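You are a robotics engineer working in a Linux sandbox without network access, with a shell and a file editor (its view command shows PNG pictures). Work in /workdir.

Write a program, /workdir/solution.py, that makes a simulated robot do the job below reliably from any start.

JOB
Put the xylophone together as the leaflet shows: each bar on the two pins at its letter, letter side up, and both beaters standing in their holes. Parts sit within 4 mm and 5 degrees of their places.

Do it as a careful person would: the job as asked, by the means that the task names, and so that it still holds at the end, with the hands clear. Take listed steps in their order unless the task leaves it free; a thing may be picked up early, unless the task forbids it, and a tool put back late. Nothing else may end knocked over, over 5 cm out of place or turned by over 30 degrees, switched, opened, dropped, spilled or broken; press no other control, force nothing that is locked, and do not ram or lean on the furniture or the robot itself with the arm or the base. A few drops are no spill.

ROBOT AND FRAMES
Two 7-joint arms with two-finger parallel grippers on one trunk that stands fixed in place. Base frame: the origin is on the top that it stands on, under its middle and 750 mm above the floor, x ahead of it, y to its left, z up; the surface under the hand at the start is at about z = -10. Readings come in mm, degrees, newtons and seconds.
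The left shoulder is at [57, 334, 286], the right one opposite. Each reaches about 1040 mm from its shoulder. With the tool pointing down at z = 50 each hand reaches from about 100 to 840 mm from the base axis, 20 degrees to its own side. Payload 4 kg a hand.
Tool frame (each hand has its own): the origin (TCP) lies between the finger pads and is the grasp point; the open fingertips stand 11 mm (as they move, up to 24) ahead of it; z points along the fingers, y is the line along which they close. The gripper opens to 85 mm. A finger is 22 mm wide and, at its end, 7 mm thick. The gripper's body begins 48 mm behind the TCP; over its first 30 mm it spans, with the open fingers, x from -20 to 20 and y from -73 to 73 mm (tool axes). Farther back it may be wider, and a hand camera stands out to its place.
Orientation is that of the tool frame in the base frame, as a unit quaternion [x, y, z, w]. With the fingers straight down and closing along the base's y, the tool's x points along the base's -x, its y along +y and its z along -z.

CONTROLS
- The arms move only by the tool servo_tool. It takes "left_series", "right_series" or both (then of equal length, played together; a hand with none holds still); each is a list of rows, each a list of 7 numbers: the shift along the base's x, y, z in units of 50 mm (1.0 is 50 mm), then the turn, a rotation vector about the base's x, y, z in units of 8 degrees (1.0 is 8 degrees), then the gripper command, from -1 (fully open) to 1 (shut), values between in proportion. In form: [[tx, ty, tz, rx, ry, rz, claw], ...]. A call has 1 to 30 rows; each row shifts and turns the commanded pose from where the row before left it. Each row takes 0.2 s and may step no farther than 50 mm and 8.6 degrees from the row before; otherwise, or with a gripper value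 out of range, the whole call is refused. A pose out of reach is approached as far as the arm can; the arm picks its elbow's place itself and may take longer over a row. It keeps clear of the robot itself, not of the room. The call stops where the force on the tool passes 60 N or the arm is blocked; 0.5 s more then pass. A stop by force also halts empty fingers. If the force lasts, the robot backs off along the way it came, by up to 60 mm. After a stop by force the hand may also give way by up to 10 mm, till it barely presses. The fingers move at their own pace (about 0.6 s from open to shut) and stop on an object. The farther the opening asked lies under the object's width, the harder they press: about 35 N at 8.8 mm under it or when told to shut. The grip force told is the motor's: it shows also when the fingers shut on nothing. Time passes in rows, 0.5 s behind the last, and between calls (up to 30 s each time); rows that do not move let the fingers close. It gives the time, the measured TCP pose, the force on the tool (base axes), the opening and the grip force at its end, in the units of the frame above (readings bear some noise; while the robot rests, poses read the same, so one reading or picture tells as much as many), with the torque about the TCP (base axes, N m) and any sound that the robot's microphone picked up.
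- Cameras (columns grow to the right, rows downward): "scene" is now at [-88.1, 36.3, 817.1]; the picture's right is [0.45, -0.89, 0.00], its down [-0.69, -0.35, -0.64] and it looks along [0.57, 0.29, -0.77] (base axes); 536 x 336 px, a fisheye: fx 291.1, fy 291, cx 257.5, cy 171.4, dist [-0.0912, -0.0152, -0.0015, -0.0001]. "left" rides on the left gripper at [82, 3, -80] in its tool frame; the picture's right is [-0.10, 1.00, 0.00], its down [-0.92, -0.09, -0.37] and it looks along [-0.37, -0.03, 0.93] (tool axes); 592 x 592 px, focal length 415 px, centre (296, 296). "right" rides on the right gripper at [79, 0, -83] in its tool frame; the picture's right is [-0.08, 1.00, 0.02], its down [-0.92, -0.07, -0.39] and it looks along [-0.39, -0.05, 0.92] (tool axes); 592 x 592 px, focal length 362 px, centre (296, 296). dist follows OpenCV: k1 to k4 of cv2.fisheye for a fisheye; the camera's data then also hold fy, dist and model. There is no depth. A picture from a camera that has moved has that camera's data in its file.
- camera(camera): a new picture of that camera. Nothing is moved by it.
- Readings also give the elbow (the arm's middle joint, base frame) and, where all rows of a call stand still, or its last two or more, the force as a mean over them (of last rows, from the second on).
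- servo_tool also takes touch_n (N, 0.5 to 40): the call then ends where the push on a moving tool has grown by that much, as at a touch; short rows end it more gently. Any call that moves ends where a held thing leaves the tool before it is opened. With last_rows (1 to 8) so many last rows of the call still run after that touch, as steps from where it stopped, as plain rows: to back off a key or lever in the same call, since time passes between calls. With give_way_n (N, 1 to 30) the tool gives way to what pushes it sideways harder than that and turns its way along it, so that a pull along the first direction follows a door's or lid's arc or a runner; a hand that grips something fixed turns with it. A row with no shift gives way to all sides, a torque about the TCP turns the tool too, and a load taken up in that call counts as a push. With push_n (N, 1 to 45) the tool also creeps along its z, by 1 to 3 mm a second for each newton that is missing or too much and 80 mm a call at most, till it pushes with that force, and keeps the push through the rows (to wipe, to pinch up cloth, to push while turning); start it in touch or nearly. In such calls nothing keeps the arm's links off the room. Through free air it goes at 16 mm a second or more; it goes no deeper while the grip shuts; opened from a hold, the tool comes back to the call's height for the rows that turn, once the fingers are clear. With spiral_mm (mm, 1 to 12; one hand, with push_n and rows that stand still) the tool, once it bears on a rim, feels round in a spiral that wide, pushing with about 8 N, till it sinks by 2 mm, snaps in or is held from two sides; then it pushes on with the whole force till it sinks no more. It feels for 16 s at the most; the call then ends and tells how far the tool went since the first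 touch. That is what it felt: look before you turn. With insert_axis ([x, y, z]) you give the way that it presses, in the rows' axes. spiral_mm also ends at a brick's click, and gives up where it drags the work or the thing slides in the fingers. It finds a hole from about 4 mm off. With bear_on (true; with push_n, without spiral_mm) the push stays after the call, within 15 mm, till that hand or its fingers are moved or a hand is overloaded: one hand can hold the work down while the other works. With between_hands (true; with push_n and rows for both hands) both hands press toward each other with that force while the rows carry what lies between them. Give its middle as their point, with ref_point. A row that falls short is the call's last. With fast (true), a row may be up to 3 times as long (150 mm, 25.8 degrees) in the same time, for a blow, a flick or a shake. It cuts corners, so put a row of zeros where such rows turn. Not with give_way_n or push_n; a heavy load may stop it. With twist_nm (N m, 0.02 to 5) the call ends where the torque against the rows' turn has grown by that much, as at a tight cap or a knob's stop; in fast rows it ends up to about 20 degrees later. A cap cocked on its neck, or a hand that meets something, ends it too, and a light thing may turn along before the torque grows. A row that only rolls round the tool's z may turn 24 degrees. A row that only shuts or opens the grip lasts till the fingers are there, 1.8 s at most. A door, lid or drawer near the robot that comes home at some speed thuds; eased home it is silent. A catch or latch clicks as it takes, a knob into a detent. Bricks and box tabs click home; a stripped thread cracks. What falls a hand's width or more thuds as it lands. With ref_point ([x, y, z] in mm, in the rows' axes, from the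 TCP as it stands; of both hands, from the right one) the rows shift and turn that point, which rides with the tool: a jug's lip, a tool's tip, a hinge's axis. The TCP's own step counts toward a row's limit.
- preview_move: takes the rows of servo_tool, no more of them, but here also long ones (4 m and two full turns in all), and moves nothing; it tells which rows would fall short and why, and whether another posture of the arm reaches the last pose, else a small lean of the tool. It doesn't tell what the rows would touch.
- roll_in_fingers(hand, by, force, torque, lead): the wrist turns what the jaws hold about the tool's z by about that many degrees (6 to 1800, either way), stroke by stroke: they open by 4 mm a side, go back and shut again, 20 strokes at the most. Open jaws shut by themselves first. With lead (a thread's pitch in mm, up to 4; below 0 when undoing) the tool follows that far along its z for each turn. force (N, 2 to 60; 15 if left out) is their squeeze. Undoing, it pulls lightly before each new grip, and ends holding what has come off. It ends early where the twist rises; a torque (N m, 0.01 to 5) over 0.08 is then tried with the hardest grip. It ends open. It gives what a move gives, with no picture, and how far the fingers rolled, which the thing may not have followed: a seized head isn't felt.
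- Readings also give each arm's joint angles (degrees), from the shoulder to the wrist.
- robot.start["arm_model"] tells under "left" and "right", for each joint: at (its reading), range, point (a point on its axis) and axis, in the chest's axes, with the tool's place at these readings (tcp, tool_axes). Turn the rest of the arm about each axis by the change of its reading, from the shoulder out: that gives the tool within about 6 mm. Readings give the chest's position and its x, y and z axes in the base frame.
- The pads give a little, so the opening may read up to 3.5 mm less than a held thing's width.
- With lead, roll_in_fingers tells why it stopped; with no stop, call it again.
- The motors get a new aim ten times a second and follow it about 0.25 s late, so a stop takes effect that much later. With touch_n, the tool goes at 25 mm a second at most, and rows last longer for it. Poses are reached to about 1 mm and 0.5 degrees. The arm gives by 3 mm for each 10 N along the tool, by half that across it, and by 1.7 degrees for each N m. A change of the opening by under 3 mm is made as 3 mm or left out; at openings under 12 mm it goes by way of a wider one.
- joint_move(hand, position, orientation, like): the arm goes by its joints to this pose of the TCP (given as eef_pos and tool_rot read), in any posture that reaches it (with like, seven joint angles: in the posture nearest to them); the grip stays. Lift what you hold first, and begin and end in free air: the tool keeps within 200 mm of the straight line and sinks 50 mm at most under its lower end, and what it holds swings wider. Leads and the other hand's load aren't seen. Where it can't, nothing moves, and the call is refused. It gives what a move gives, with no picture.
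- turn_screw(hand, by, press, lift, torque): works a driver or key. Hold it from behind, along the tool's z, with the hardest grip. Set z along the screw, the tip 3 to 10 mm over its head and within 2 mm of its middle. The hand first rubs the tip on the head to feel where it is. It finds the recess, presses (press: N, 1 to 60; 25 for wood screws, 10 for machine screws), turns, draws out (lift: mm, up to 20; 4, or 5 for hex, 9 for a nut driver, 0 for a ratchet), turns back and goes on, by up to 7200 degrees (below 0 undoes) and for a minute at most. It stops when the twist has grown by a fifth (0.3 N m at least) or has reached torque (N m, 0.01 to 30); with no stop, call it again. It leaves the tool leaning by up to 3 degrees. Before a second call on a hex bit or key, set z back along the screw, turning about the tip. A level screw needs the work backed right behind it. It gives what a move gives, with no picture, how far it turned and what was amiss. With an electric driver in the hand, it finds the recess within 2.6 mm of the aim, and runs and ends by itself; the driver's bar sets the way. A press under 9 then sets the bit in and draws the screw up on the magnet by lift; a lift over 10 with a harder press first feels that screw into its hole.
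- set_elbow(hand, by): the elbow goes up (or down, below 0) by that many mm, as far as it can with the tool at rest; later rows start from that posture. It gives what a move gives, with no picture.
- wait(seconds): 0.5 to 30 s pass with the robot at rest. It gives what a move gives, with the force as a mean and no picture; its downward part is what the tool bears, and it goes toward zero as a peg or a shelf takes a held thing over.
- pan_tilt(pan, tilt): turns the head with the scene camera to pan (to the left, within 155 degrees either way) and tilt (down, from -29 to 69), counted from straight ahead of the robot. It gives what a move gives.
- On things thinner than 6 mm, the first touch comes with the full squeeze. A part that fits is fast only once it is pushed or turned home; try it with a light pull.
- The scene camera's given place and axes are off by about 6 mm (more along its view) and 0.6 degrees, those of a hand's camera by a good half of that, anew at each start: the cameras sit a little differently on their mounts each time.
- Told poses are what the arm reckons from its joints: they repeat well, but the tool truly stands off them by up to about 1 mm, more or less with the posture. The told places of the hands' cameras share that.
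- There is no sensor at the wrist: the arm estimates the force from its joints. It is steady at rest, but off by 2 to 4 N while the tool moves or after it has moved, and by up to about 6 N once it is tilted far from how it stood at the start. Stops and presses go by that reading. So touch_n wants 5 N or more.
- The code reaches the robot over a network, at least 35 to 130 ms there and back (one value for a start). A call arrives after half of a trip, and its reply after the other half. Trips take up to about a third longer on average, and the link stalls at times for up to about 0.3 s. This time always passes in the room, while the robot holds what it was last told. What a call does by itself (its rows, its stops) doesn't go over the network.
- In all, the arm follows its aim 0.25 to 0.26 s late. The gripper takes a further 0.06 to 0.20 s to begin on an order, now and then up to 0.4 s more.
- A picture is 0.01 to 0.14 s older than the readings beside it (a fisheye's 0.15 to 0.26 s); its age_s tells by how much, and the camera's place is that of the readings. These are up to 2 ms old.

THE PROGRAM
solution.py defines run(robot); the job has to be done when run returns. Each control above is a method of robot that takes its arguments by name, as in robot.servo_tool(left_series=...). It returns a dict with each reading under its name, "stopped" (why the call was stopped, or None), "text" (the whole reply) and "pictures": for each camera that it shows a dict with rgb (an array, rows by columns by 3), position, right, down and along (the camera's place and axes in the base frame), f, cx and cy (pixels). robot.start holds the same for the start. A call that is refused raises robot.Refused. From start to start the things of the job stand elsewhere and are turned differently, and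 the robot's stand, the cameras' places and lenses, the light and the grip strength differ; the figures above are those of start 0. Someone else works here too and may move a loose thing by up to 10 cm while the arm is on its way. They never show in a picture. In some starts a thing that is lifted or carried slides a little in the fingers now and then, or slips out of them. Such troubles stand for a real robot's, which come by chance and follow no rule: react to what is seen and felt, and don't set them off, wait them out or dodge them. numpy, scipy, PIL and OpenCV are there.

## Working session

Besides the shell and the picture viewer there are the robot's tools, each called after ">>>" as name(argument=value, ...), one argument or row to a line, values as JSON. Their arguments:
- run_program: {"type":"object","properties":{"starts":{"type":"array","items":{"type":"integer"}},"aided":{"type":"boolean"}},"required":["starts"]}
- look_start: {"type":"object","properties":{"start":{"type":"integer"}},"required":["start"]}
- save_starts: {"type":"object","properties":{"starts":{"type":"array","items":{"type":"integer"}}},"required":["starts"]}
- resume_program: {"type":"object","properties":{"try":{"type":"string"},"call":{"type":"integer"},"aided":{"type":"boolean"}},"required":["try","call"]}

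Start 0 reads:
time: 0.0
left_eef_pos: [462.3, 286.1, 344.7]
left_tool_rot: [0.0, 1.0, 0.0, 0.001]
left_wrist_force: [0.0, 0.0, 0.0]
left_ft_torque: [0.0, 0.0, 0.0]
left_finger_gap: 85.1
left_grip_force: 0.0
left_joint angles: [-35.0, 22.1, -60.4, 83.6, 19.2, 85.2, 154.9]
left_elbow: [180.9, 424.9, 677.9]
right_eef_pos: [436.0, -143.8, 263.8]
right_tool_rot: [0.0, 1.0, 0.0, -0.001]
right_wrist_force: [0.0, 0.0, 0.0]
right_ft_torque: [0.0, 0.0, 0.0]
right_finger_gap: 85.1
right_grip_force: 0.0
right_joint angles: [0.4, 21.5, -36.1, 92.7, 13.2, 70.2, 141.0]
right_elbow: [211.0, -336.0, 679.1]
chest position: [-0.0, 0.1, 285.9]
chest axes: [[1.0, -0.0003, 0.0], [0.0003, 1.0, 0.0], [0.0, 0.0, 1.0]]
head pan, tilt: [26.8, 50.3]
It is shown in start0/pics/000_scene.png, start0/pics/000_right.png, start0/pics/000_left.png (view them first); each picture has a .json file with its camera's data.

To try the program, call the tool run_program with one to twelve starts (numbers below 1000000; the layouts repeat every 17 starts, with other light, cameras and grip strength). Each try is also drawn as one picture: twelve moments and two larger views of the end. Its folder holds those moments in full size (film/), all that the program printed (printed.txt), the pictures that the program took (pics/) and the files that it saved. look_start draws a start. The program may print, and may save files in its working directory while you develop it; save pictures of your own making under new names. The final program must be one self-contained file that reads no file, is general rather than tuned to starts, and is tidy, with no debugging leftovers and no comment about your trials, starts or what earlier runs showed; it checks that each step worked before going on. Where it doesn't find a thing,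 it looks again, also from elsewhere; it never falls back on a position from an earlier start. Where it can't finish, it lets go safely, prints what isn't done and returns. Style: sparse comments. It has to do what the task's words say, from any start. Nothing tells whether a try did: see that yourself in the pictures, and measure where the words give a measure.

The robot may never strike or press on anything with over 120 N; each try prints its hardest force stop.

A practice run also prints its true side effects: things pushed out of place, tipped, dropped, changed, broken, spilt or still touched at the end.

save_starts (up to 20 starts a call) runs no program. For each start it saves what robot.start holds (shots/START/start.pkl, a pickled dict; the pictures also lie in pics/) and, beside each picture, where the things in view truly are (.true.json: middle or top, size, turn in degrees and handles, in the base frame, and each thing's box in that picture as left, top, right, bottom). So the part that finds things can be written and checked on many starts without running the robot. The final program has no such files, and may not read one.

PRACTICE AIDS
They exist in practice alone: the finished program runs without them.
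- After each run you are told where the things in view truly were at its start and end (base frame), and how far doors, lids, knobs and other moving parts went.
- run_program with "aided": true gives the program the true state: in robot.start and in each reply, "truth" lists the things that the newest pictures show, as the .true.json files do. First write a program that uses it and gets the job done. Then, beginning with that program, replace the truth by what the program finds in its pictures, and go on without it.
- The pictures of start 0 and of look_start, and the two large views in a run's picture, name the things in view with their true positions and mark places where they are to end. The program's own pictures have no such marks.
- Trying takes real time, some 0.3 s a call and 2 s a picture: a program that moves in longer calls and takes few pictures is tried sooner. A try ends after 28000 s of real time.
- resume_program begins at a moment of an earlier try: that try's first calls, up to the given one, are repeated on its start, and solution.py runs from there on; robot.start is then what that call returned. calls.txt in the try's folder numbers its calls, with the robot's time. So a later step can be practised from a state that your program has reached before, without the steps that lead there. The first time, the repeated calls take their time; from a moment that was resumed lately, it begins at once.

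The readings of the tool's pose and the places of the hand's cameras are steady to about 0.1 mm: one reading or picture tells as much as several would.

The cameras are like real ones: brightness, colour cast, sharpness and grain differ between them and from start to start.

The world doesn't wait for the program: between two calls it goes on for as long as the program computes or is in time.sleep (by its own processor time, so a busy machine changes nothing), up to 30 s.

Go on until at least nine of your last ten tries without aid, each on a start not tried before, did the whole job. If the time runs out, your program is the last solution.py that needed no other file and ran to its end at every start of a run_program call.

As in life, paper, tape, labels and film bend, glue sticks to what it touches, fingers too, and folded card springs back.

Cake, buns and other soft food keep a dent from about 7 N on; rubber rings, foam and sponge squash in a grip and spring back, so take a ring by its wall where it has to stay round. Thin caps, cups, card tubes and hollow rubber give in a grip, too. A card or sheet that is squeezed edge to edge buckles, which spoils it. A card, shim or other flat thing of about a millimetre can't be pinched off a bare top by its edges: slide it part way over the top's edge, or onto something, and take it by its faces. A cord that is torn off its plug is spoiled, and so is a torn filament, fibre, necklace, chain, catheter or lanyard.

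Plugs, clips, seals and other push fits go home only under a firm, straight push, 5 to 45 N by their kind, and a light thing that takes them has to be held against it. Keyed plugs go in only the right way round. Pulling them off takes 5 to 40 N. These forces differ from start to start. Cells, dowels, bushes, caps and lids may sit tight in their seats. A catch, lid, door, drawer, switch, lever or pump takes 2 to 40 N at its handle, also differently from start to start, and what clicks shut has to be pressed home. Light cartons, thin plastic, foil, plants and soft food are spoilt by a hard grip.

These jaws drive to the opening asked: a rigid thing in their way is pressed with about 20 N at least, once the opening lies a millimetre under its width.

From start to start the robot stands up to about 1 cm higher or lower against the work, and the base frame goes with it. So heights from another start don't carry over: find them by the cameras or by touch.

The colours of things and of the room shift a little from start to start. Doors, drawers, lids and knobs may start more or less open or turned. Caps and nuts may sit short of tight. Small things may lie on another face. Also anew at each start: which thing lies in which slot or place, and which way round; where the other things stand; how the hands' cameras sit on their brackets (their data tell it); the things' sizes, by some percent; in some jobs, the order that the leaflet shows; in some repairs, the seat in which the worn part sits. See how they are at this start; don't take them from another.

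```bash
cd /workdir; ls -laR . | head -50; cat start0/pics/*.json; nproc; python3 -c "import cv2, scipy, numpy; print(cv2.__version__, scipy.__version__, numpy.__version__)"
```

```text
.:
total 16
drwxr-xr-x  4 agent agent 4096 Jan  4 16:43 .
drwxr-xr-x 22 root  root  4096 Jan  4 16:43 ..
drwxr-xr-x  2 agent agent 4096 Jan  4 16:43 pics
drwxr-xr-x  3 agent agent 4096 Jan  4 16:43 start0

./pics:
total 8
drwxr-xr-x 2 agent agent 4096 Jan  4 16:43 .
drwxr-xr-x 4 agent agent 4096 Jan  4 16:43 ..

./start0:
total 12
drwxr-xr-x 3 agent agent 4096 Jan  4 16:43 .
drwxr-xr-x 4 agent agent 4096 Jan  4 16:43 ..
drwxr-xr-x 2 agent agent 4096 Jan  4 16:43 pics

./start0/pics:
total 1260
drwxr-xr-x 2 agent agent   4096 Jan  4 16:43 .
drwxr-xr-x 3 agent agent   4096 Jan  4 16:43 ..
-rw-r--r-- 1 agent agent    196 Jan  1  1970 000_left.json
-rw-r--r-- 1 agent agent 484200 Jan  1  1970 000_left.png
-rw-r--r-- 1 agent agent    198 Jan  1  1970 000_right.json
-rw-r--r-- 1 agent agent 506124 Jan  1  1970 000_right.png
-rw-r--r-- 1 agent agent    272 Jan  1  1970 000_scene.json
-rw-r--r-- 1 agent agent 274192 Jan  1  1970 000_scene.png
{"position": [381.0, 290.3, 424.9], "right": [0.0995, 0.9951, 0.0023], "down": [0.9226, -0.0931, 0.3744], "along": [0.3728, -0.0351, -0.9272], "f": 414.7, "cx": 296.0, "cy": 296.0, "age_s": 0.031}{"position": [356.4, -144.7, 347.8], "right": [0.0794, 0.9967, -0.0167], "down": [0.9174, -0.0665, 0.3923], "along": [0.3899, -0.0464, -0.9197], "f": 361.8, "cx": 296.0, "cy": 296.0, "age_s": 0.037}{"position": [-88.1, 36.3, 817.1], "right": [0.451, -0.8925, 0.0], "down": [-0.6864, -0.3468, -0.6392], "along": [0.5705, 0.2883, -0.7691], "f": 291.1, "cx": 257.5, "cy": 171.4, "fy": 291.0, "dist": [-0.0912, -0.0152, -0.0015, -0.0001], "model": "fisheye", "age_s": 0.174}2
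4.12.0 1.16.1 2.3.5
```

View /workdir/start0/pics/000_scene.png

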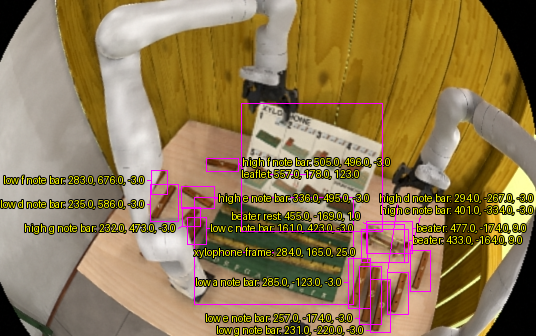

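View /workdir/start0/pics/000_right.png

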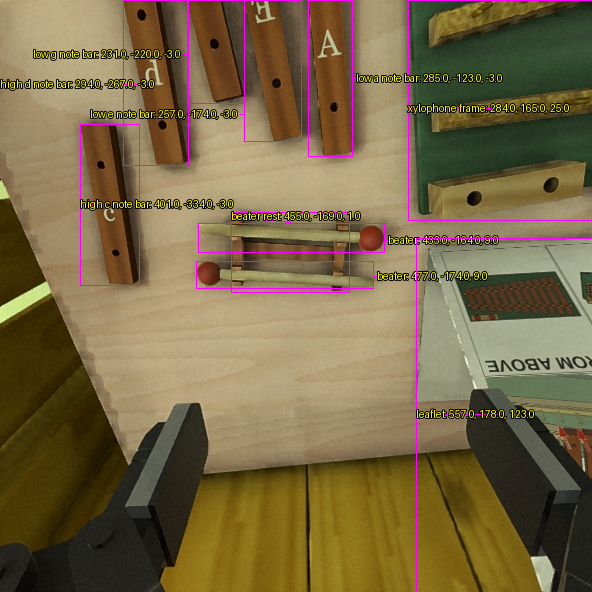

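View /workdir/start0/pics/000_left.png

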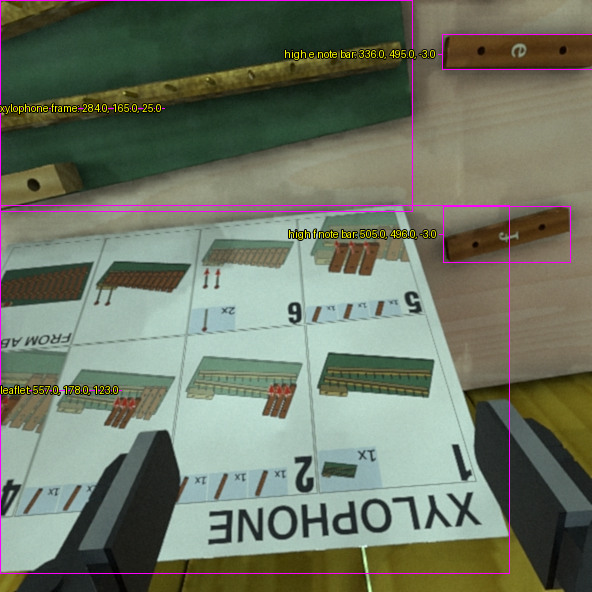

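>>> save_starts(
  starts=[0,1,2,3,4,5,6,7,8,9,10,11,12,13,14,15,16,17,18,19],
)

```text
shots/0: start.pkl, pics/000_scene.true.json, pics/000_right.true.json, pics/000_left.true.json
shots/1: start.pkl, pics/000_scene.true.json, pics/000_right.true.json, pics/000_left.true.json
shots/2: start.pkl, pics/000_scene.true.json, pics/000_right.true.json, pics/000_left.true.json
shots/3: start.pkl, pics/000_scene.true.json, pics/000_right.true.json, pics/000_left.true.json
shots/4: start.pkl, pics/000_scene.true.json, pics/000_right.true.json, pics/000_left.true.json
shots/5: start.pkl, pics/000_scene.true.json, pics/000_right.true.json, pics/000_left.true.json
shots/6: start.pkl, pics/000_scene.true.json, pics/000_right.true.json, pics/000_left.true.json
shots/7: start.pkl, pics/000_scene.true.json, pics/000_right.true.json, pics/000_left.true.json
shots/8: start.pkl, pics/000_scene.true.json, pics/000_right.true.json, pics/000_left.true.json
shots/9: start.pkl, pics/000_scene.true.json, pics/000_right.true.json, pics/000_left.true.json
shots/10: start.pkl, pics/000_scene.true.json, pics/000_right.true.json, pics/000_left.true.json
shots/11: start.pkl, pics/000_scene.true.json, pics/000_right.true.json, pics/000_left.true.json
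shots/12: start.pkl, pics/000_scene.true.json, pics/000_right.true.json, pics/000_left.true.json
shots/13: start.pkl, pics/000_scene.true.json, pics/000_right.true.json, pics/000_left.true.json
shots/14: start.pkl, pics/000_scene.true.json, pics/000_right.true.json, pics/000_left.true.json
shots/15: start.pkl, pics/000_scene.true.json, pics/000_right.true.json, pics/000_left.true.json
shots/16: start.pkl, pics/000_scene.true.json, pics/000_right.true.json, pics/000_left.true.json
shots/17: start.pkl, pics/000_scene.true.json, pics/000_right.true.json, pics/000_left.true.json
shots/18: start.pkl, pics/000_scene.true.json, pics/000_right.true.json, pics/000_left.true.json
shots/19: start.pkl, pics/000_scene.true.json, pics/000_right.true.json, pics/000_left.true.json
```

>>> look_start(
  start=1,
)

```text
time: 0.0
left_eef_pos: [470.5, 273.0, 277.5]
left_tool_rot: [-0.001, 1.0, 0.0, 0.001]
left_wrist_force: [0.0, 0.0, 0.0]
left_ft_torque: [0.0, 0.0, 0.0]
left_finger_gap: 85.3
left_grip_force: 0.1
left_joint angles: [-30.1, 25.2, -55.5, 91.7, 21.4, 74.4, 151.2]
left_elbow: [207.0, 424.0, 669.1]
right_eef_pos: [438.7, -137.1, 347.6]
right_tool_rot: [0.0, 1.0, 0.0, -0.001]
right_wrist_force: [0.0, 0.0, 0.0]
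right_ft_torque: [0.0, 0.0, 0.0]
right_finger_gap: 85.3
right_grip_force: 0.1
right_joint angles: [1.0, 19.3, -37.4, 79.6, 11.6, 85.0, 142.1]
right_elbow: [195.9, -334.0, 683.8]
chest position: [0.1, 0.0, 285.9]
chest axes: [[1.0, -0.0003, 0.0], [0.0003, 1.0, 0.0], [0.0, 0.0, 1.0]]
head pan, tilt: [-4.3, 60.3]
pictures: runs/002_start1/pics/000_scene.png, runs/002_start1/pics/000_right.png, runs/002_start1/pics/000_left.png
```

```bash
cd /workdir; cat shots/0/pics/000_scene.true.json; echo; python3 -c "
import pickle
d=pickle.load(open('shots/0/start.pkl','rb'))
for k,v in d.items():
    if k=='pictures':
        for c,p in v.items(): print(c,{a:(b if a!='rgb' else b.shape) for a,b in p.items()})
    else: print(k,repr(v))
"
```

```text
{"time_s": 0.0, "things": [{"name": "xylophone frame", "centre": [284.0, 165.0, 25.0], "size": [444.0, 238.0, 69.0], "yaw": -84.0, "tilt": 0, "foot_top_z": [-10.0, 59.0], "box": [194, 197, 353, 304]}, {"name": "low c note bar", "centre": [161.0, 423.0, -3.0], "size": [25.0, 204.0, 14.0], "yaw": 91.0, "tilt": 0, "foot_top_z": [-10.0, 4.0], "box": [187, 217, 206, 244]}, {"name": "low d note bar", "centre": [235.0, 586.0, -3.0], "size": [25.0, 196.0, 14.0], "yaw": 98.0, "tilt": 0, "foot_top_z": [-10.0, 4.0], "box": [150, 184, 178, 221]}, {"name": "low e note bar", "centre": [257.0, -174.0, -3.0], "size": [25.0, 188.0, 14.0], "yaw": -83.0, "tilt": 0, "foot_top_z": [-10.0, 4.0], "box": [359, 266, 381, 324]}, {"name": "low f note bar", "centre": [283.0, 676.0, -3.0], "size": [25.0, 180.0, 14.0], "yaw": -84.0, "tilt": 0, "foot_top_z": [-10.0, 4.0], "box": [151, 170, 167, 194]}, {"name": "low g note bar", "centre": [231.0, -220.0, -3.0], "size": [25.0, 172.0, 14.0], "yaw": 97.0, "tilt": 0, "foot_top_z": [-10.0, 4.0], "box": [370, 279, 390, 332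]}, {"name": "low a note bar", "centre": [285.0, -123.0, -3.0], "size": [25.0, 164.0, 14.0], "yaw": 94.0, "tilt": 0, "foot_top_z": [-10.0, 4.0], "box": [348, 258, 370, 308]}, {"name": "high c note bar", "centre": [401.0, -334.0, -3.0], "size": [25.0, 148.0, 14.0], "yaw": 84.0, "tilt": 0, "foot_top_z": [-10.0, 4.0], "box": [410, 250, 430, 291]}, {"name": "high d note bar", "centre": [294.0, -267.0, -3.0], "size": [25.0, 140.0, 14.0], "yaw": 90.0, "tilt": 0, "foot_top_z": [-10.0, 4.0], "box": [387, 272, 408, 314]}, {"name": "high e note bar", "centre": [336.0, 495.0, -3.0], "size": [25.0, 132.0, 14.0], "yaw": -6.0, "tilt": 0, "foot_top_z": [-10.0, 4.0], "box": [181, 186, 214, 208]}, {"name": "high f note bar", "centre": [505.0, 496.0, -3.0], "size": [25.0, 124.0, 14.0], "yaw": -170.0, "tilt": 0, "foot_top_z": [-10.0, 4.0], "box": [206, 158, 238, 171]}, {"name": "high g note bar", "centre": [232.0, 473.0, -3.0], "size": [25.0, 116.0, 14.0], "yaw": -98.0, "tilt": 0, "foot_top_z": [-10.0, 4.0], "box": [182, 207, 200, 226]}, {"name": "beater", "centre": [433.0, -164.0, 9.0], "size": [25.0, 25.0, 174.0], "yaw": -7.0, "tilt": 90, "foot_top_z": [-5.0, 23.0], "box": [361, 229, 408, 262]}, {"name": "beater", "centre": [477.0, -174.0, 9.0], "size": [25.0, 25.0, 174.0], "yaw": -7.0, "tilt": 90, "foot_top_z": [-5.0, 23.0], "box": [366, 221, 412, 253]}, {"name": "beater rest", "centre": [455.0, -169.0, 1.0], "size": [110.0, 72.0, 21.0], "yaw": -97.0, "tilt": 0, "foot_top_z": [-10.0, 11.0], "box": [367, 224, 404, 262]}, {"name": "leaflet", "centre": [557.0, 178.0, 123.0], "size": [419.0, 192.0, 264.0], "yaw": -90.0, "tilt": 0, "foot_top_z": [-10.0, 255.0], "box": [241, 103, 382, 231]}]}
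stopped None
text 'time: 0.0\nleft_eef_pos: [462.3, 286.1, 344.7]\nleft_tool_rot: [0.0, 1.0, 0.0, 0.001]\nleft_wrist_force: [0.0, 0.0, 0.0]\nleft_ft_torque: [0.0, 0.0, 0.0]\nleft_finger_gap: 85.1\nleft_grip_force: 0.0\nleft_joint angles: [-35.0, 22.1, -60.4, 83.6, 19.2, 85.2, 154.9]\nleft_elbow: [180.9, 424.9, 677.9]\nright_eef_pos: [436.0, -143.8, 263.8]\nright_tool_rot: [0.0, 1.0, 0.0, -0.001]\nright_wrist_force: [0.0, 0.0, 0.0]\nright_ft_torque: [0.0, 0.0, 0.0]\nright_finger_gap: 85.1\nright_grip_force: 0.0\nright_joint angles: [0.4, 21.5, -36.1, 92.7, 13.2, 70.2, 141.0]\nright_elbow: [211.0, -336.0, 679.1]\nchest position: [-0.0, 0.1, 285.9]\nchest axes: [[1.0, -0.0003, 0.0], [0.0003, 1.0, 0.0], [0.0, 0.0, 1.0]]\nhead pan, tilt: [26.8, 50.3]'
time 0.0
left_eef_pos [462.3, 286.1, 344.7]
left_tool_rot [0.0, 1.0, 0.0, 0.001]
left_wrist_force [0.0, 0.0, 0.0]
left_ft_torque [0.0, 0.0, 0.0]
left_finger_gap 85.1
left_grip_force 0.0
left_joint angles [-35.0, 22.1, -60.4, 83.6, 19.2, 85.2, 154.9]
left_elbow [180.9, 424.9, 677.9]
right_eef_pos [436.0, -143.8, 263.8]
right_tool_rot [0.0, 1.0, 0.0, -0.001]
right_wrist_force [0.0, 0.0, 0.0]
right_ft_torque [0.0, 0.0, 0.0]
right_finger_gap 85.1
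right_grip_force 0.0
right_joint angles [0.4, 21.5, -36.1, 92.7, 13.2, 70.2, 141.0]
right_elbow [211.0, -336.0, 679.1]
chest position [-0.0, 0.1, 285.9]
chest axes [[1.0, -0.0003, 0.0], [0.0003, 1.0, 0.0], [0.0, 0.0, 1.0]]
head pan, tilt [26.8, 50.3]
scene {'position': array([-88.1,  36.3, 817.1]), 'right': array([ 0.451 , -0.8925,  0.    ]), 'down': array([-0.6864, -0.3468, -0.6392]), 'along': array([ 0.5705,  0.2883, -0.7691]), 'f': 291.1, 'cx': 257.5, 'cy': 171.4, 'fy': 291.0, 'dist': array([-0.0912, -0.0152, -0.0015, -0.0001]), 'model': 'fisheye', 'age_s': 0.174, 'rgb': (336, 536, 3)}
right {'position': array([ 356.4, -144.7,  347.8]), 'right': array([ 0.0794,  0.9967, -0.0167]), 'down': array([ 0.9174, -0.0665,  0.3923]), 'along': array([ 0.3899, -0.0464, -0.9197]), 'f': 361.8, 'cx': 296.0, 'cy': 296.0, 'age_s': 0.037, 'rgb': (592, 592, 3)}
left {'position': array([381. , 290.3, 424.9]), 'right': array([0.0995, 0.9951, 0.0023]), 'down': array([ 0.9226, -0.0931,  0.3744]), 'along': array([ 0.3728, -0.0351, -0.9272]), 'f': 414.7, 'cx': 296.0, 'cy': 296.0, 'age_s': 0.031, 'rgb': (592, 592, 3)}
arm_model {'left': {'at': [-35.02, 22.11, -60.38, 83.6, 19.18, 85.24, 154.89], 'range': [[-175.0, 175.0], [-126.0, 126.0], [-175.0, 175.0], [2.0, 145.0], [-175.0, 175.0], [-117.0, 117.0], [-175.0, 175.0]], 'point': [[60.0, 330.0, -128.3], [56.9, 334.4, 0.0], [118.1, 385.1, 194.9], [180.6, 425.0, 391.9], [366.4, 331.4, 377.0], [461.9, 286.5, 368.4], [462.1, 286.3, 200.9]], 'axis': [[0.0, 0.0, -1.0], [-0.5738, 0.819, 0.0], [0.3083, 0.216, 0.9264], [0.376, 0.8669, -0.3273], [0.9027, -0.4224, -0.0816], [0.4238, 0.9057, 0.0002], [0.0014, -0.0004, -1.0]], 'slides': [False, False, False, False, False, False, False], 'tcp': [462.3, 286.2, 58.9], 'tool_axes': [[-1.0, -0.0006, -0.0014], [-0.0006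, 1.0, -0.0004], [0.0014, -0.0004, -1.0]]}, 'right': {'at': [0.38, 21.49, -36.07, 92.69, 13.18, 70.21, 140.99], 'range': [[-175.0, 175.0], [-126.0, 126.0], [-175.0, 175.0], [2.0, 145.0], [-175.0, 175.0], [-117.0, 117.0], [-175.0, 175.0]], 'point': [[60.0, -330.0, -128.3], [60.0, -335.4, 0.0], [137.1, -341.2, 195.8], [210.7, -335.6, 392.9], [359.3, -206.9, 323.5], [436.6, -143.9, 287.6], [436.2, -143.7, 120.1]], 'axis': [[0.0, 0.0, 1.0], [-0.0066, 1.0, 0.0], [-0.3663, -0.0024, -0.9305], [-0.5532, 0.8046, 0.2157], [-0.7302, -0.593, 0.3395], [-0.6301, 0.7765, 0.0012], [0.0015, -0.0003, 1.0]], 'slides': [False, False, False, False, False, False, False], 'tcp': [436.0, -143.7, -21.9], 'tool_axes': [[-1.0, -0.0008, 0.0015], [-0.0008, 1.0, 0.0003], [-0.0015, 0.0003, -1.0]]}}
```

View /workdir/runs/002_start1/pics/000_scene.png

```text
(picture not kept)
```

```bash
cd /workdir; mkdir -p dev; cat > dev/layouts.py <<'E'
import json,glob,numpy as np,cv2,pickle,sys
def things(s):
    T=[]
    for c in ['scene','left','right']:
        for t in json.load(open(f'shots/{s}/pics/000_{c}.true.json'))['things']:
            if not any(u['name']==t['name'] and u['centre']==t['centre'] for u in T): T.append(t)
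    return T
if __name__=='__main__':
  ims=[]
  for s in range(20):
    T=things(s)
    im=np.full((400,750,3),255,np.uint8)
    P=lambda x,y:(int(375-y/2.1),int(370-x/2.1))
    for y in (330,-330): cv2.circle(im,P(60,y),25,(150,150,150),-1)
    cv2.circle(im,P(0,0),15,(150,150,150),-1)
    for t in T:
        a=np.radians(t['yaw']);sx,sy,sz=t['size']
        if t['name']=='beater': sx,sy=25,sz
        R=np.array([[np.cos(a),-np.sin(a)],[np.sin(a),np.cos(a)]])
        q=[P(*(R@np.array([i*sx/2,j*sy/2])+t['centre'][:2])) for i,j in((1,1),(1,-1),(-1,-1),(-1,1))]
        cv2.polylines(im,[np.array(q)],True,(0,0,200) if t['tilt']>5 and 'bar' in t['name'] else (0,0,0))
        n=t['name']
        if 'bar' in n: n=n.split()[1].upper() if 'low' in n else n.split()[1]
        cv2.putText(im,n[:6],P(*t['centre'][:2]),0,.45,(200,0,0))
    cv2.putText(im,str(s),(10,30),0,1,(0,0,0))
    ims.append(im)
    print(s,len([t for t in T if 'bar' in t['name']]),[(t['name'],t['centre'],t['size'],t['yaw'],t['tilt'],t['foot_top_z']) for t in T if 'bar' not in t['name'] or 'low c' in t['name'] or 'high g' in t['name'] or t['tilt']])
  for k in range(0,20,6):
    x=ims[k:k+6]; x+= [x[0]*0]*(6-len(x))
    cv2.imwrite(f'dev/lay{k}.png',np.vstack([np.hstack(x[i:i+2]) for i in (0,2,4)]))
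E
python3 dev/layouts.py
```

```text
0 11 [('xylophone frame', [284.0, 165.0, 25.0], [444.0, 238.0, 69.0], -84.0, 0, [-10.0, 59.0]), ('low c note bar', [161.0, 423.0, -3.0], [25.0, 204.0, 14.0], 91.0, 0, [-10.0, 4.0]), ('high g note bar', [232.0, 473.0, -3.0], [25.0, 116.0, 14.0], -98.0, 0, [-10.0, 4.0]), ('beater', [433.0, -164.0, 9.0], [25.0, 25.0, 174.0], -7.0, 90, [-5.0, 23.0]), ('beater', [477.0, -174.0, 9.0], [25.0, 25.0, 174.0], -7.0, 90, [-5.0, 23.0]), ('beater rest', [455.0, -169.0, 1.0], [110.0, 72.0, 21.0], -97.0, 0, [-10.0, 11.0]), ('leaflet', [557.0, 178.0, 123.0], [419.0, 192.0, 264.0], -90.0, 0, [-10.0, 255.0])]
1 12 [('xylophone frame', [260.0, 15.0, 33.0], [477.0, 256.0, 74.0], -95.0, 0, [-4.0, 70.0]), ('low c note bar', [186.0, -420.0, 4.0], [27.0, 219.0, 15.0], -101.0, 0, [-4.0, 11.0]), ('high g note bar', [217.0, 345.0, 4.0], [27.0, 125.0, 15.0], 86.0, 0, [-4.0, 11.0]), ('beater', [346.0, -346.0, 6.0], [27.0, 27.0, 187.0], -19.0, 87, [-14.0, 25.0]), ('beater', [393.0, -352.0, 14.0], [27.0, 27.0, 187.0], 16.0, 93, [-7.0, 34.0]), ('leaflet', [571.0, -53.0, 124.0], [405.0, 186.0, 256.0], -91.0, 0, [-4.0, 252.0])]
2 12 [('xylophone frame', [317.0, -9.0, 28.0], [477.0, 256.0, 74.0], -88.0, 0, [-9.0, 65.0]), ('low c note bar', [290.0, 438.0, -2.0], [27.0, 219.0, 15.0], 86.0, 0, [-9.0, 6.0]), ('high g note bar', [508.0, 331.0, -2.0], [27.0, 125.0, 15.0], 21.0, 0, [-9.0, 6.0]), ('beater', [428.0, -358.0, 11.0], [27.0, 27.0, 188.0], -2.0, 90, [-4.0, 26.0]), ('beater', [476.0, -365.0, 11.0], [27.0, 27.0, 188.0], -2.0, 90, [-4.0, 26.0]), ('leaflet', [664.0, 29.0, 118.0], [404.0, 185.0, 255.0], -86.0, 0, [-9.0, 246.0])]
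3 12 [('xylophone frame', [277.0, -99.0, 27.0], [466.0, 250.0, 72.0], -75.0, 0, [-9.0, 63.0]), ('low c note bar', [361.0, -593.0, -2.0], [26.0, 214.0, 15.0], 108.0, 0, [-9.0, 5.0]), ('high g note bar', [550.0, 184.0, -2.0], [26.0, 122.0, 15.0], 83.0, 0, [-9.0, 5.0]), ('beater', [515.0, -448.0, 10.0], [26.0, 26.0, 183.0], -4.0, 90, [-5.0, 25.0]), ('beater', [561.0, -455.0, 0.0], [26.0, 26.0, 183.0], -20.0, 87, [-19.0, 19.0]), ('leaflet', [597.0, -136.0, 114.0], [392.0, 180.0, 248.0], -85.0, 0, [-9.0, 238.0])]
4 12 [('xylophone frame', [259.0, -174.0, 29.0], [436.0, 234.0, 68.0], 89.0, 0, [-5.0, 63.0]), ('low c note bar', [212.0, 263.0, 2.0], [25.0, 200.0, 14.0], -92.0, 0, [-5.0, 9.0]), ('high g note bar', [264.0, -492.0, 2.0], [25.0, 114.0, 14.0], 94.0, 0, [-5.0, 9.0]), ('beater', [486.0, -539.0, 4.0], [24.0, 24.0, 171.0], 17.0, 87, [-14.0, 22.0]), ('beater', [524.0, -517.0, 14.0], [24.0, 24.0, 171.0], 33.0, 90, [0.0, 28.0]), ('beater rest', [520.0, -497.0, 5.0], [108.0, 71.0, 21.0], -57.0, 0, [-5.0, 16.0])]
5 12 [('xylophone frame', [257.0, -107.0, 32.0], [421.0, 226.0, 65.0], -86.0, 0, [0.0, 65.0]), ('low c note bar', [200.0, 208.0, 6.0], [24.0, 193.0, 13.0], 88.0, 0, [0.0, 13.0]), ('high g note bar', [204.0, 263.0, 6.0], [24.0, 110.0, 13.0], 89.0, 0, [0.0, 13.0]), ('beater', [423.0, -504.0, 18.0], [24.0, 24.0, 165.0], 18.0, 90, [4.0, 31.0]), ('beater', [470.0, -492.0, 8.0], [24.0, 24.0, 165.0], -159.0, 87, [-12.0, 28.0]), ('leaflet', [545.0, -149.0, 126.0], [399.0, 183.0, 252.0], -71.0, 0, [0.0, 252.0])]
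6 12 [('xylophone frame', [305.0, -132.0, 33.0], [448.0, 240.0, 70.0], 90.0, 0, [-1.0, 68.0]), ('low c note bar', [186.0, -552.0, 6.0], [25.0, 206.0, 14.0], 72.0, 0, [-1.0, 13.0]), ('high g note bar', [233.0, 402.0, 6.0], [25.0, 117.0, 14.0], -78.0, 0, [-1.0, 13.0]), ('beater', [405.0, -480.0, 18.0], [25.0, 25.0, 176.0], -20.0, 90, [3.0, 32.0]), ('beater', [447.0, -500.0, 18.0], [25.0, 25.0, 176.0], 160.0, 90, [3.0, 32.0]), ('leaflet', [552.0, -158.0, 130.0], [416.0, 191.0, 263.0], -91.0, 0, [-1.0, 262.0])]
7 10 [('xylophone frame', [328.0, 99.0, 33.0], [427.0, 229.0, 66.0], -98.0, 0, [0.0, 66.0]), ('high g note bar', [123.0, -152.0, 6.0], [24.0, 112.0, 13.0], -95.0, 0, [0.0, 13.0]), ('beater', [429.0, -266.0, 18.0], [24.0, 24.0, 168.0], 114.0, 95, [-3.0, 40.0]), ('beater', [462.0, -295.0, 8.0], [24.0, 24.0, 168.0], -53.0, 87, [-9.0, 26.0]), ('leaflet', [589.0, 49.0, 139.0], [440.0, 202.0, 278.0], -91.0, 0, [0.0, 278.0]), ('beater rest', [408.0, -312.0, 10.0], [106.0, 69.0, 20.0], -119.0, 0, [0.0, 20.0])]
8 12 [('xylophone frame', [249.0, 89.0, 33.0], [440.0, 236.0, 68.0], 83.0, 0, [-1.0, 68.0]), ('low c note bar', [217.0, -430.0, 6.0], [25.0, 202.0, 14.0], -69.0, 0, [-1.0, 13.0]), ('high g note bar', [264.0, -240.0, 6.0], [25.0, 115.0, 14.0], 91.0, 0, [-1.0, 13.0]), ('beater', [411.0, -313.0, 18.0], [25.0, 25.0, 173.0], 23.0, 90, [4.0, 32.0]), ('beater', [454.0, -300.0, 18.0], [25.0, 25.0, 173.0], 23.0, 90, [4.0, 32.0]), ('leaflet', [556.0, 21.0, 123.0], [393.0, 180.0, 248.0], -91.0, 0, [-1.0, 247.0])]
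9 12 [('xylophone frame', [264.0, -89.0, 24.0], [412.0, 221.0, 64.0], 91.0, 0, [-8.0, 56.0]), ('low c note bar', [354.0, -631.0, -2.0], [23.0, 189.0, 13.0], -90.0, 0, [-8.0, 5.0]), ('high g note bar', [566.0, 239.0, -2.0], [23.0, 108.0, 13.0], 130.0, 0, [-8.0, 5.0]), ('beater', [435.0, -465.0, 9.0], [23.0, 23.0, 162.0], 4.0, 90, [-4.0, 22.0]), ('beater', [477.0, -466.0, 9.0], [23.0, 23.0, 162.0], 4.0, 90, [-4.0, 22.0]), ('leaflet', [593.0, -119.0, 123.0], [415.0, 191.0, 262.0], -98.0, 0, [-8.0, 254.0])]
10 12 [('xylophone frame', [296.0, 142.0, 25.0], [424.0, 227.0, 66.0], -86.0, 0, [-8.0, 58.0]), ('low c note bar', [119.0, 551.0, -2.0], [24.0, 195.0, 13.0], -80.0, 0, [-8.0, 5.0]), ('high g note bar', [126.0, 643.0, -2.0], [24.0, 111.0, 13.0], -99.0, 0, [-8.0, 5.0]), ('beater', [435.0, -193.0, 10.0], [24.0, 24.0, 166.0], -12.0, 90, [-4.0, 23.0]), ('beater', [477.0, -206.0, 10.0], [24.0, 24.0, 166.0], 168.0, 90, [-4.0, 23.0]), ('leaflet', [589.0, 164.0, 126.0], [426.0, 195.0, 269.0], -92.0, 0, [-8.0, 261.0])]
11 12 [('xylophone frame', [337.0, -127.0, 22.0], [413.0, 222.0, 64.0], -94.0, 0, [-10.0, 54.0]), ('low c note bar', [279.0, 249.0, -3.0], [23.0, 190.0, 13.0], -94.0, 0, [-10.0, 3.0]), ('high g note bar', [211.0, -361.0, -3.0], [23.0, 108.0, 13.0], 81.0, 0, [-10.0, 3.0]), ('beater', [446.0, -475.0, 5.0], [23.0, 23.0, 162.0], -74.0, 83, [-19.0, 29.0]), ('beater', [475.0, -507.0, 3.0], [23.0, 23.0, 162.0], 177.0, 84, [-18.0, 24.0]), ('beater rest', [453.0, -498.0, 0.0], [102.0, 67.0, 20.0], -113.0, 0, [-10.0, 10.0])]
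12 11 [('xylophone frame', [303.0, -116.0, 23.0], [420.0, 225.0, 65.0], -95.0, 0, [-9.0, 56.0]), ('low c note bar', [439.0, 424.0, -3.0], [24.0, 193.0, 13.0], 97.0, 0, [-9.0, 4.0]), ('high g note bar', [263.0, -525.0, -3.0], [24.0, 110.0, 13.0], 68.0, 0, [-9.0, 4.0]), ('beater', [386.0, -499.0, 6.0], [23.0, 23.0, 165.0], 155.0, 93, [-12.0, 25.0]), ('beater', [429.0, -508.0, 9.0], [23.0, 23.0, 165.0], -6.0, 90, [-5.0, 22.0]), ('leaflet', [599.0, -213.0, 132.0], [446.0, 205.0, 282.0], -94.0, 0, [-9.0, 272.0]), ('beater rest', [416.0, -502.0, 1.0], [104.0, 68.0, 20.0], -106.0, 0, [-9.0, 10.0])]
13 12 [('xylophone frame', [276.0, -140.0, 28.0], [473.0, 254.0, 74.0], 84.0, 0, [-9.0, 64.0]), ('low c note bar', [512.0, 344.0, -2.0], [27.0, 217.0, 15.0], -111.0, 0, [-9.0, 6.0]), ('high g note bar', [293.0, 234.0, -2.0], [27.0, 124.0, 15.0], 85.0, 0, [-9.0, 6.0]), ('beater', [426.0, -504.0, 0.0], [26.0, 26.0, 186.0], -155.0, 87, [-19.0, 20.0]), ('beater', [476.0, -501.0, 11.0], [26.0, 26.0, 186.0], 9.0, 90, [-4.0, 26.0]), ('leaflet', [602.0, -187.0, 122.0], [417.0, 191.0, 263.0], -94.0, 0, [-9.0, 254.0])]
14 12 [('xylophone frame', [253.0, -21.0, 28.0], [453.0, 243.0, 70.0], 90.0, 0, [-7.0, 64.0]), ('low c note bar', [239.0, -395.0, 0.0], [25.0, 208.0, 14.0], -92.0, 0, [-7.0, 8.0]), ('high g note bar', [235.0, -522.0, 0.0], [25.0, 118.0, 14.0], -58.0, 0, [-7.0, 8.0]), ('beater', [430.0, -386.0, 13.0], [25.0, 25.0, 178.0], -9.0, 90, [-2.0, 27.0]), ('beater', [474.0, -398.0, 13.0], [25.0, 25.0, 178.0], -9.0, 90, [-2.0, 27.0]), ('leaflet', [555.0, -51.0, 116.0], [389.0, 179.0, 246.0], -105.0, 0, [-7.0, 239.0])]
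15 11 [('xylophone frame', [221.0, 41.0, 34.0], [449.0, 241.0, 70.0], -85.0, 0, [-1.0, 69.0]), ('low c note bar', [280.0, 505.0, 6.0], [25.0, 206.0, 14.0], -69.0, 0, [-1.0, 13.0]), ('high g note bar', [268.0, -357.0, 6.0], [25.0, 117.0, 14.0], 72.0, 0, [-1.0, 13.0]), ('beater', [380.0, -314.0, 18.0], [25.0, 25.0, 176.0], 2.0, 90, [4.0, 33.0]), ('beater', [425.0, -317.0, 18.0], [25.0, 25.0, 176.0], 2.0, 90, [4.0, 33.0]), ('leaflet', [607.0, -86.0, 142.0], [451.0, 207.0, 285.0], -88.0, 0, [-1.0, 284.0]), ('beater rest', [403.0, -315.0, 10.0], [111.0, 73.0, 21.0], -88.0, 0, [-1.0, 20.0])]
16 12 [('xylophone frame', [291.0, 90.0, 31.0], [420.0, 225.0, 65.0], -90.0, 0, [-2.0, 63.0]), ('low c note bar', [397.0, 502.0, 5.0], [24.0, 193.0, 13.0], 79.0, 0, [-2.0, 11.0]), ('high g note bar', [232.0, 338.0, 5.0], [24.0, 110.0, 13.0], -92.0, 0, [-2.0, 11.0]), ('beater', [374.0, -238.0, 16.0], [24.0, 24.0, 165.0], -12.0, 90, [3.0, 29.0]), ('beater', [416.0, -251.0, 16.0], [24.0, 24.0, 165.0], 168.0, 90, [3.0, 29.0]), ('leaflet', [578.0, -42.0, 136.0], [435.0, 200.0, 275.0], -91.0, 0, [-2.0, 273.0])]
17 11 [('xylophone frame', [284.0, 165.0, 25.0], [444.0, 238.0, 69.0], -84.0, 0, [-10.0, 59.0]), ('low c note bar', [161.0, 423.0, -3.0], [25.0, 204.0, 14.0], 91.0, 0, [-10.0, 4.0]), ('high g note bar', [232.0, 473.0, -3.0], [25.0, 116.0, 14.0], -98.0, 0, [-10.0, 4.0]), ('beater', [433.0, -164.0, 9.0], [25.0, 25.0, 174.0], -7.0, 90, [-5.0, 23.0]), ('beater', [477.0, -174.0, 9.0], [25.0, 25.0, 174.0], -7.0, 90, [-5.0, 23.0]), ('beater rest', [455.0, -169.0, 1.0], [110.0, 72.0, 21.0], -97.0, 0, [-10.0, 11.0]), ('leaflet', [557.0, 178.0, 123.0], [419.0, 192.0, 264.0], -90.0, 0, [-10.0, 255.0])]
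18 12 [('xylophone frame', [260.0, 15.0, 33.0], [477.0, 256.0, 74.0], -95.0, 0, [-4.0, 70.0]), ('low c note bar', [186.0, -420.0, 4.0], [27.0, 219.0, 15.0], -101.0, 0, [-4.0, 11.0]), ('high g note bar', [217.0, 345.0, 4.0], [27.0, 125.0, 15.0], 86.0, 0, [-4.0, 11.0]), ('beater', [346.0, -346.0, 6.0], [27.0, 27.0, 187.0], -19.0, 87, [-14.0, 25.0]), ('beater', [393.0, -352.0, 14.0], [27.0, 27.0, 187.0], 16.0, 93, [-7.0, 34.0]), ('leaflet', [571.0, -53.0, 124.0], [405.0, 186.0, 256.0], -91.0, 0, [-4.0, 252.0])]
19 12 [('xylophone frame', [317.0, -10.0, 28.0], [477.0, 256.0, 74.0], -88.0, 0, [-9.0, 65.0]), ('low c note bar', [290.0, 438.0, -2.0], [27.0, 219.0, 15.0], 86.0, 0, [-9.0, 6.0]), ('high g note bar', [508.0, 331.0, -2.0], [27.0, 125.0, 15.0], 21.0, 0, [-9.0, 6.0]), ('beater', [428.0, -358.0, 11.0], [27.0, 27.0, 188.0], -2.0, 90, [-4.0, 26.0]), ('beater', [476.0, -365.0, 11.0], [27.0, 27.0, 188.0], -2.0, 90, [-4.0, 26.0]), ('beater rest', [452.0, -361.0, 2.0], [118.0, 77.0, 23.0], -92.0, 0, [-9.0, 13.0])]
```

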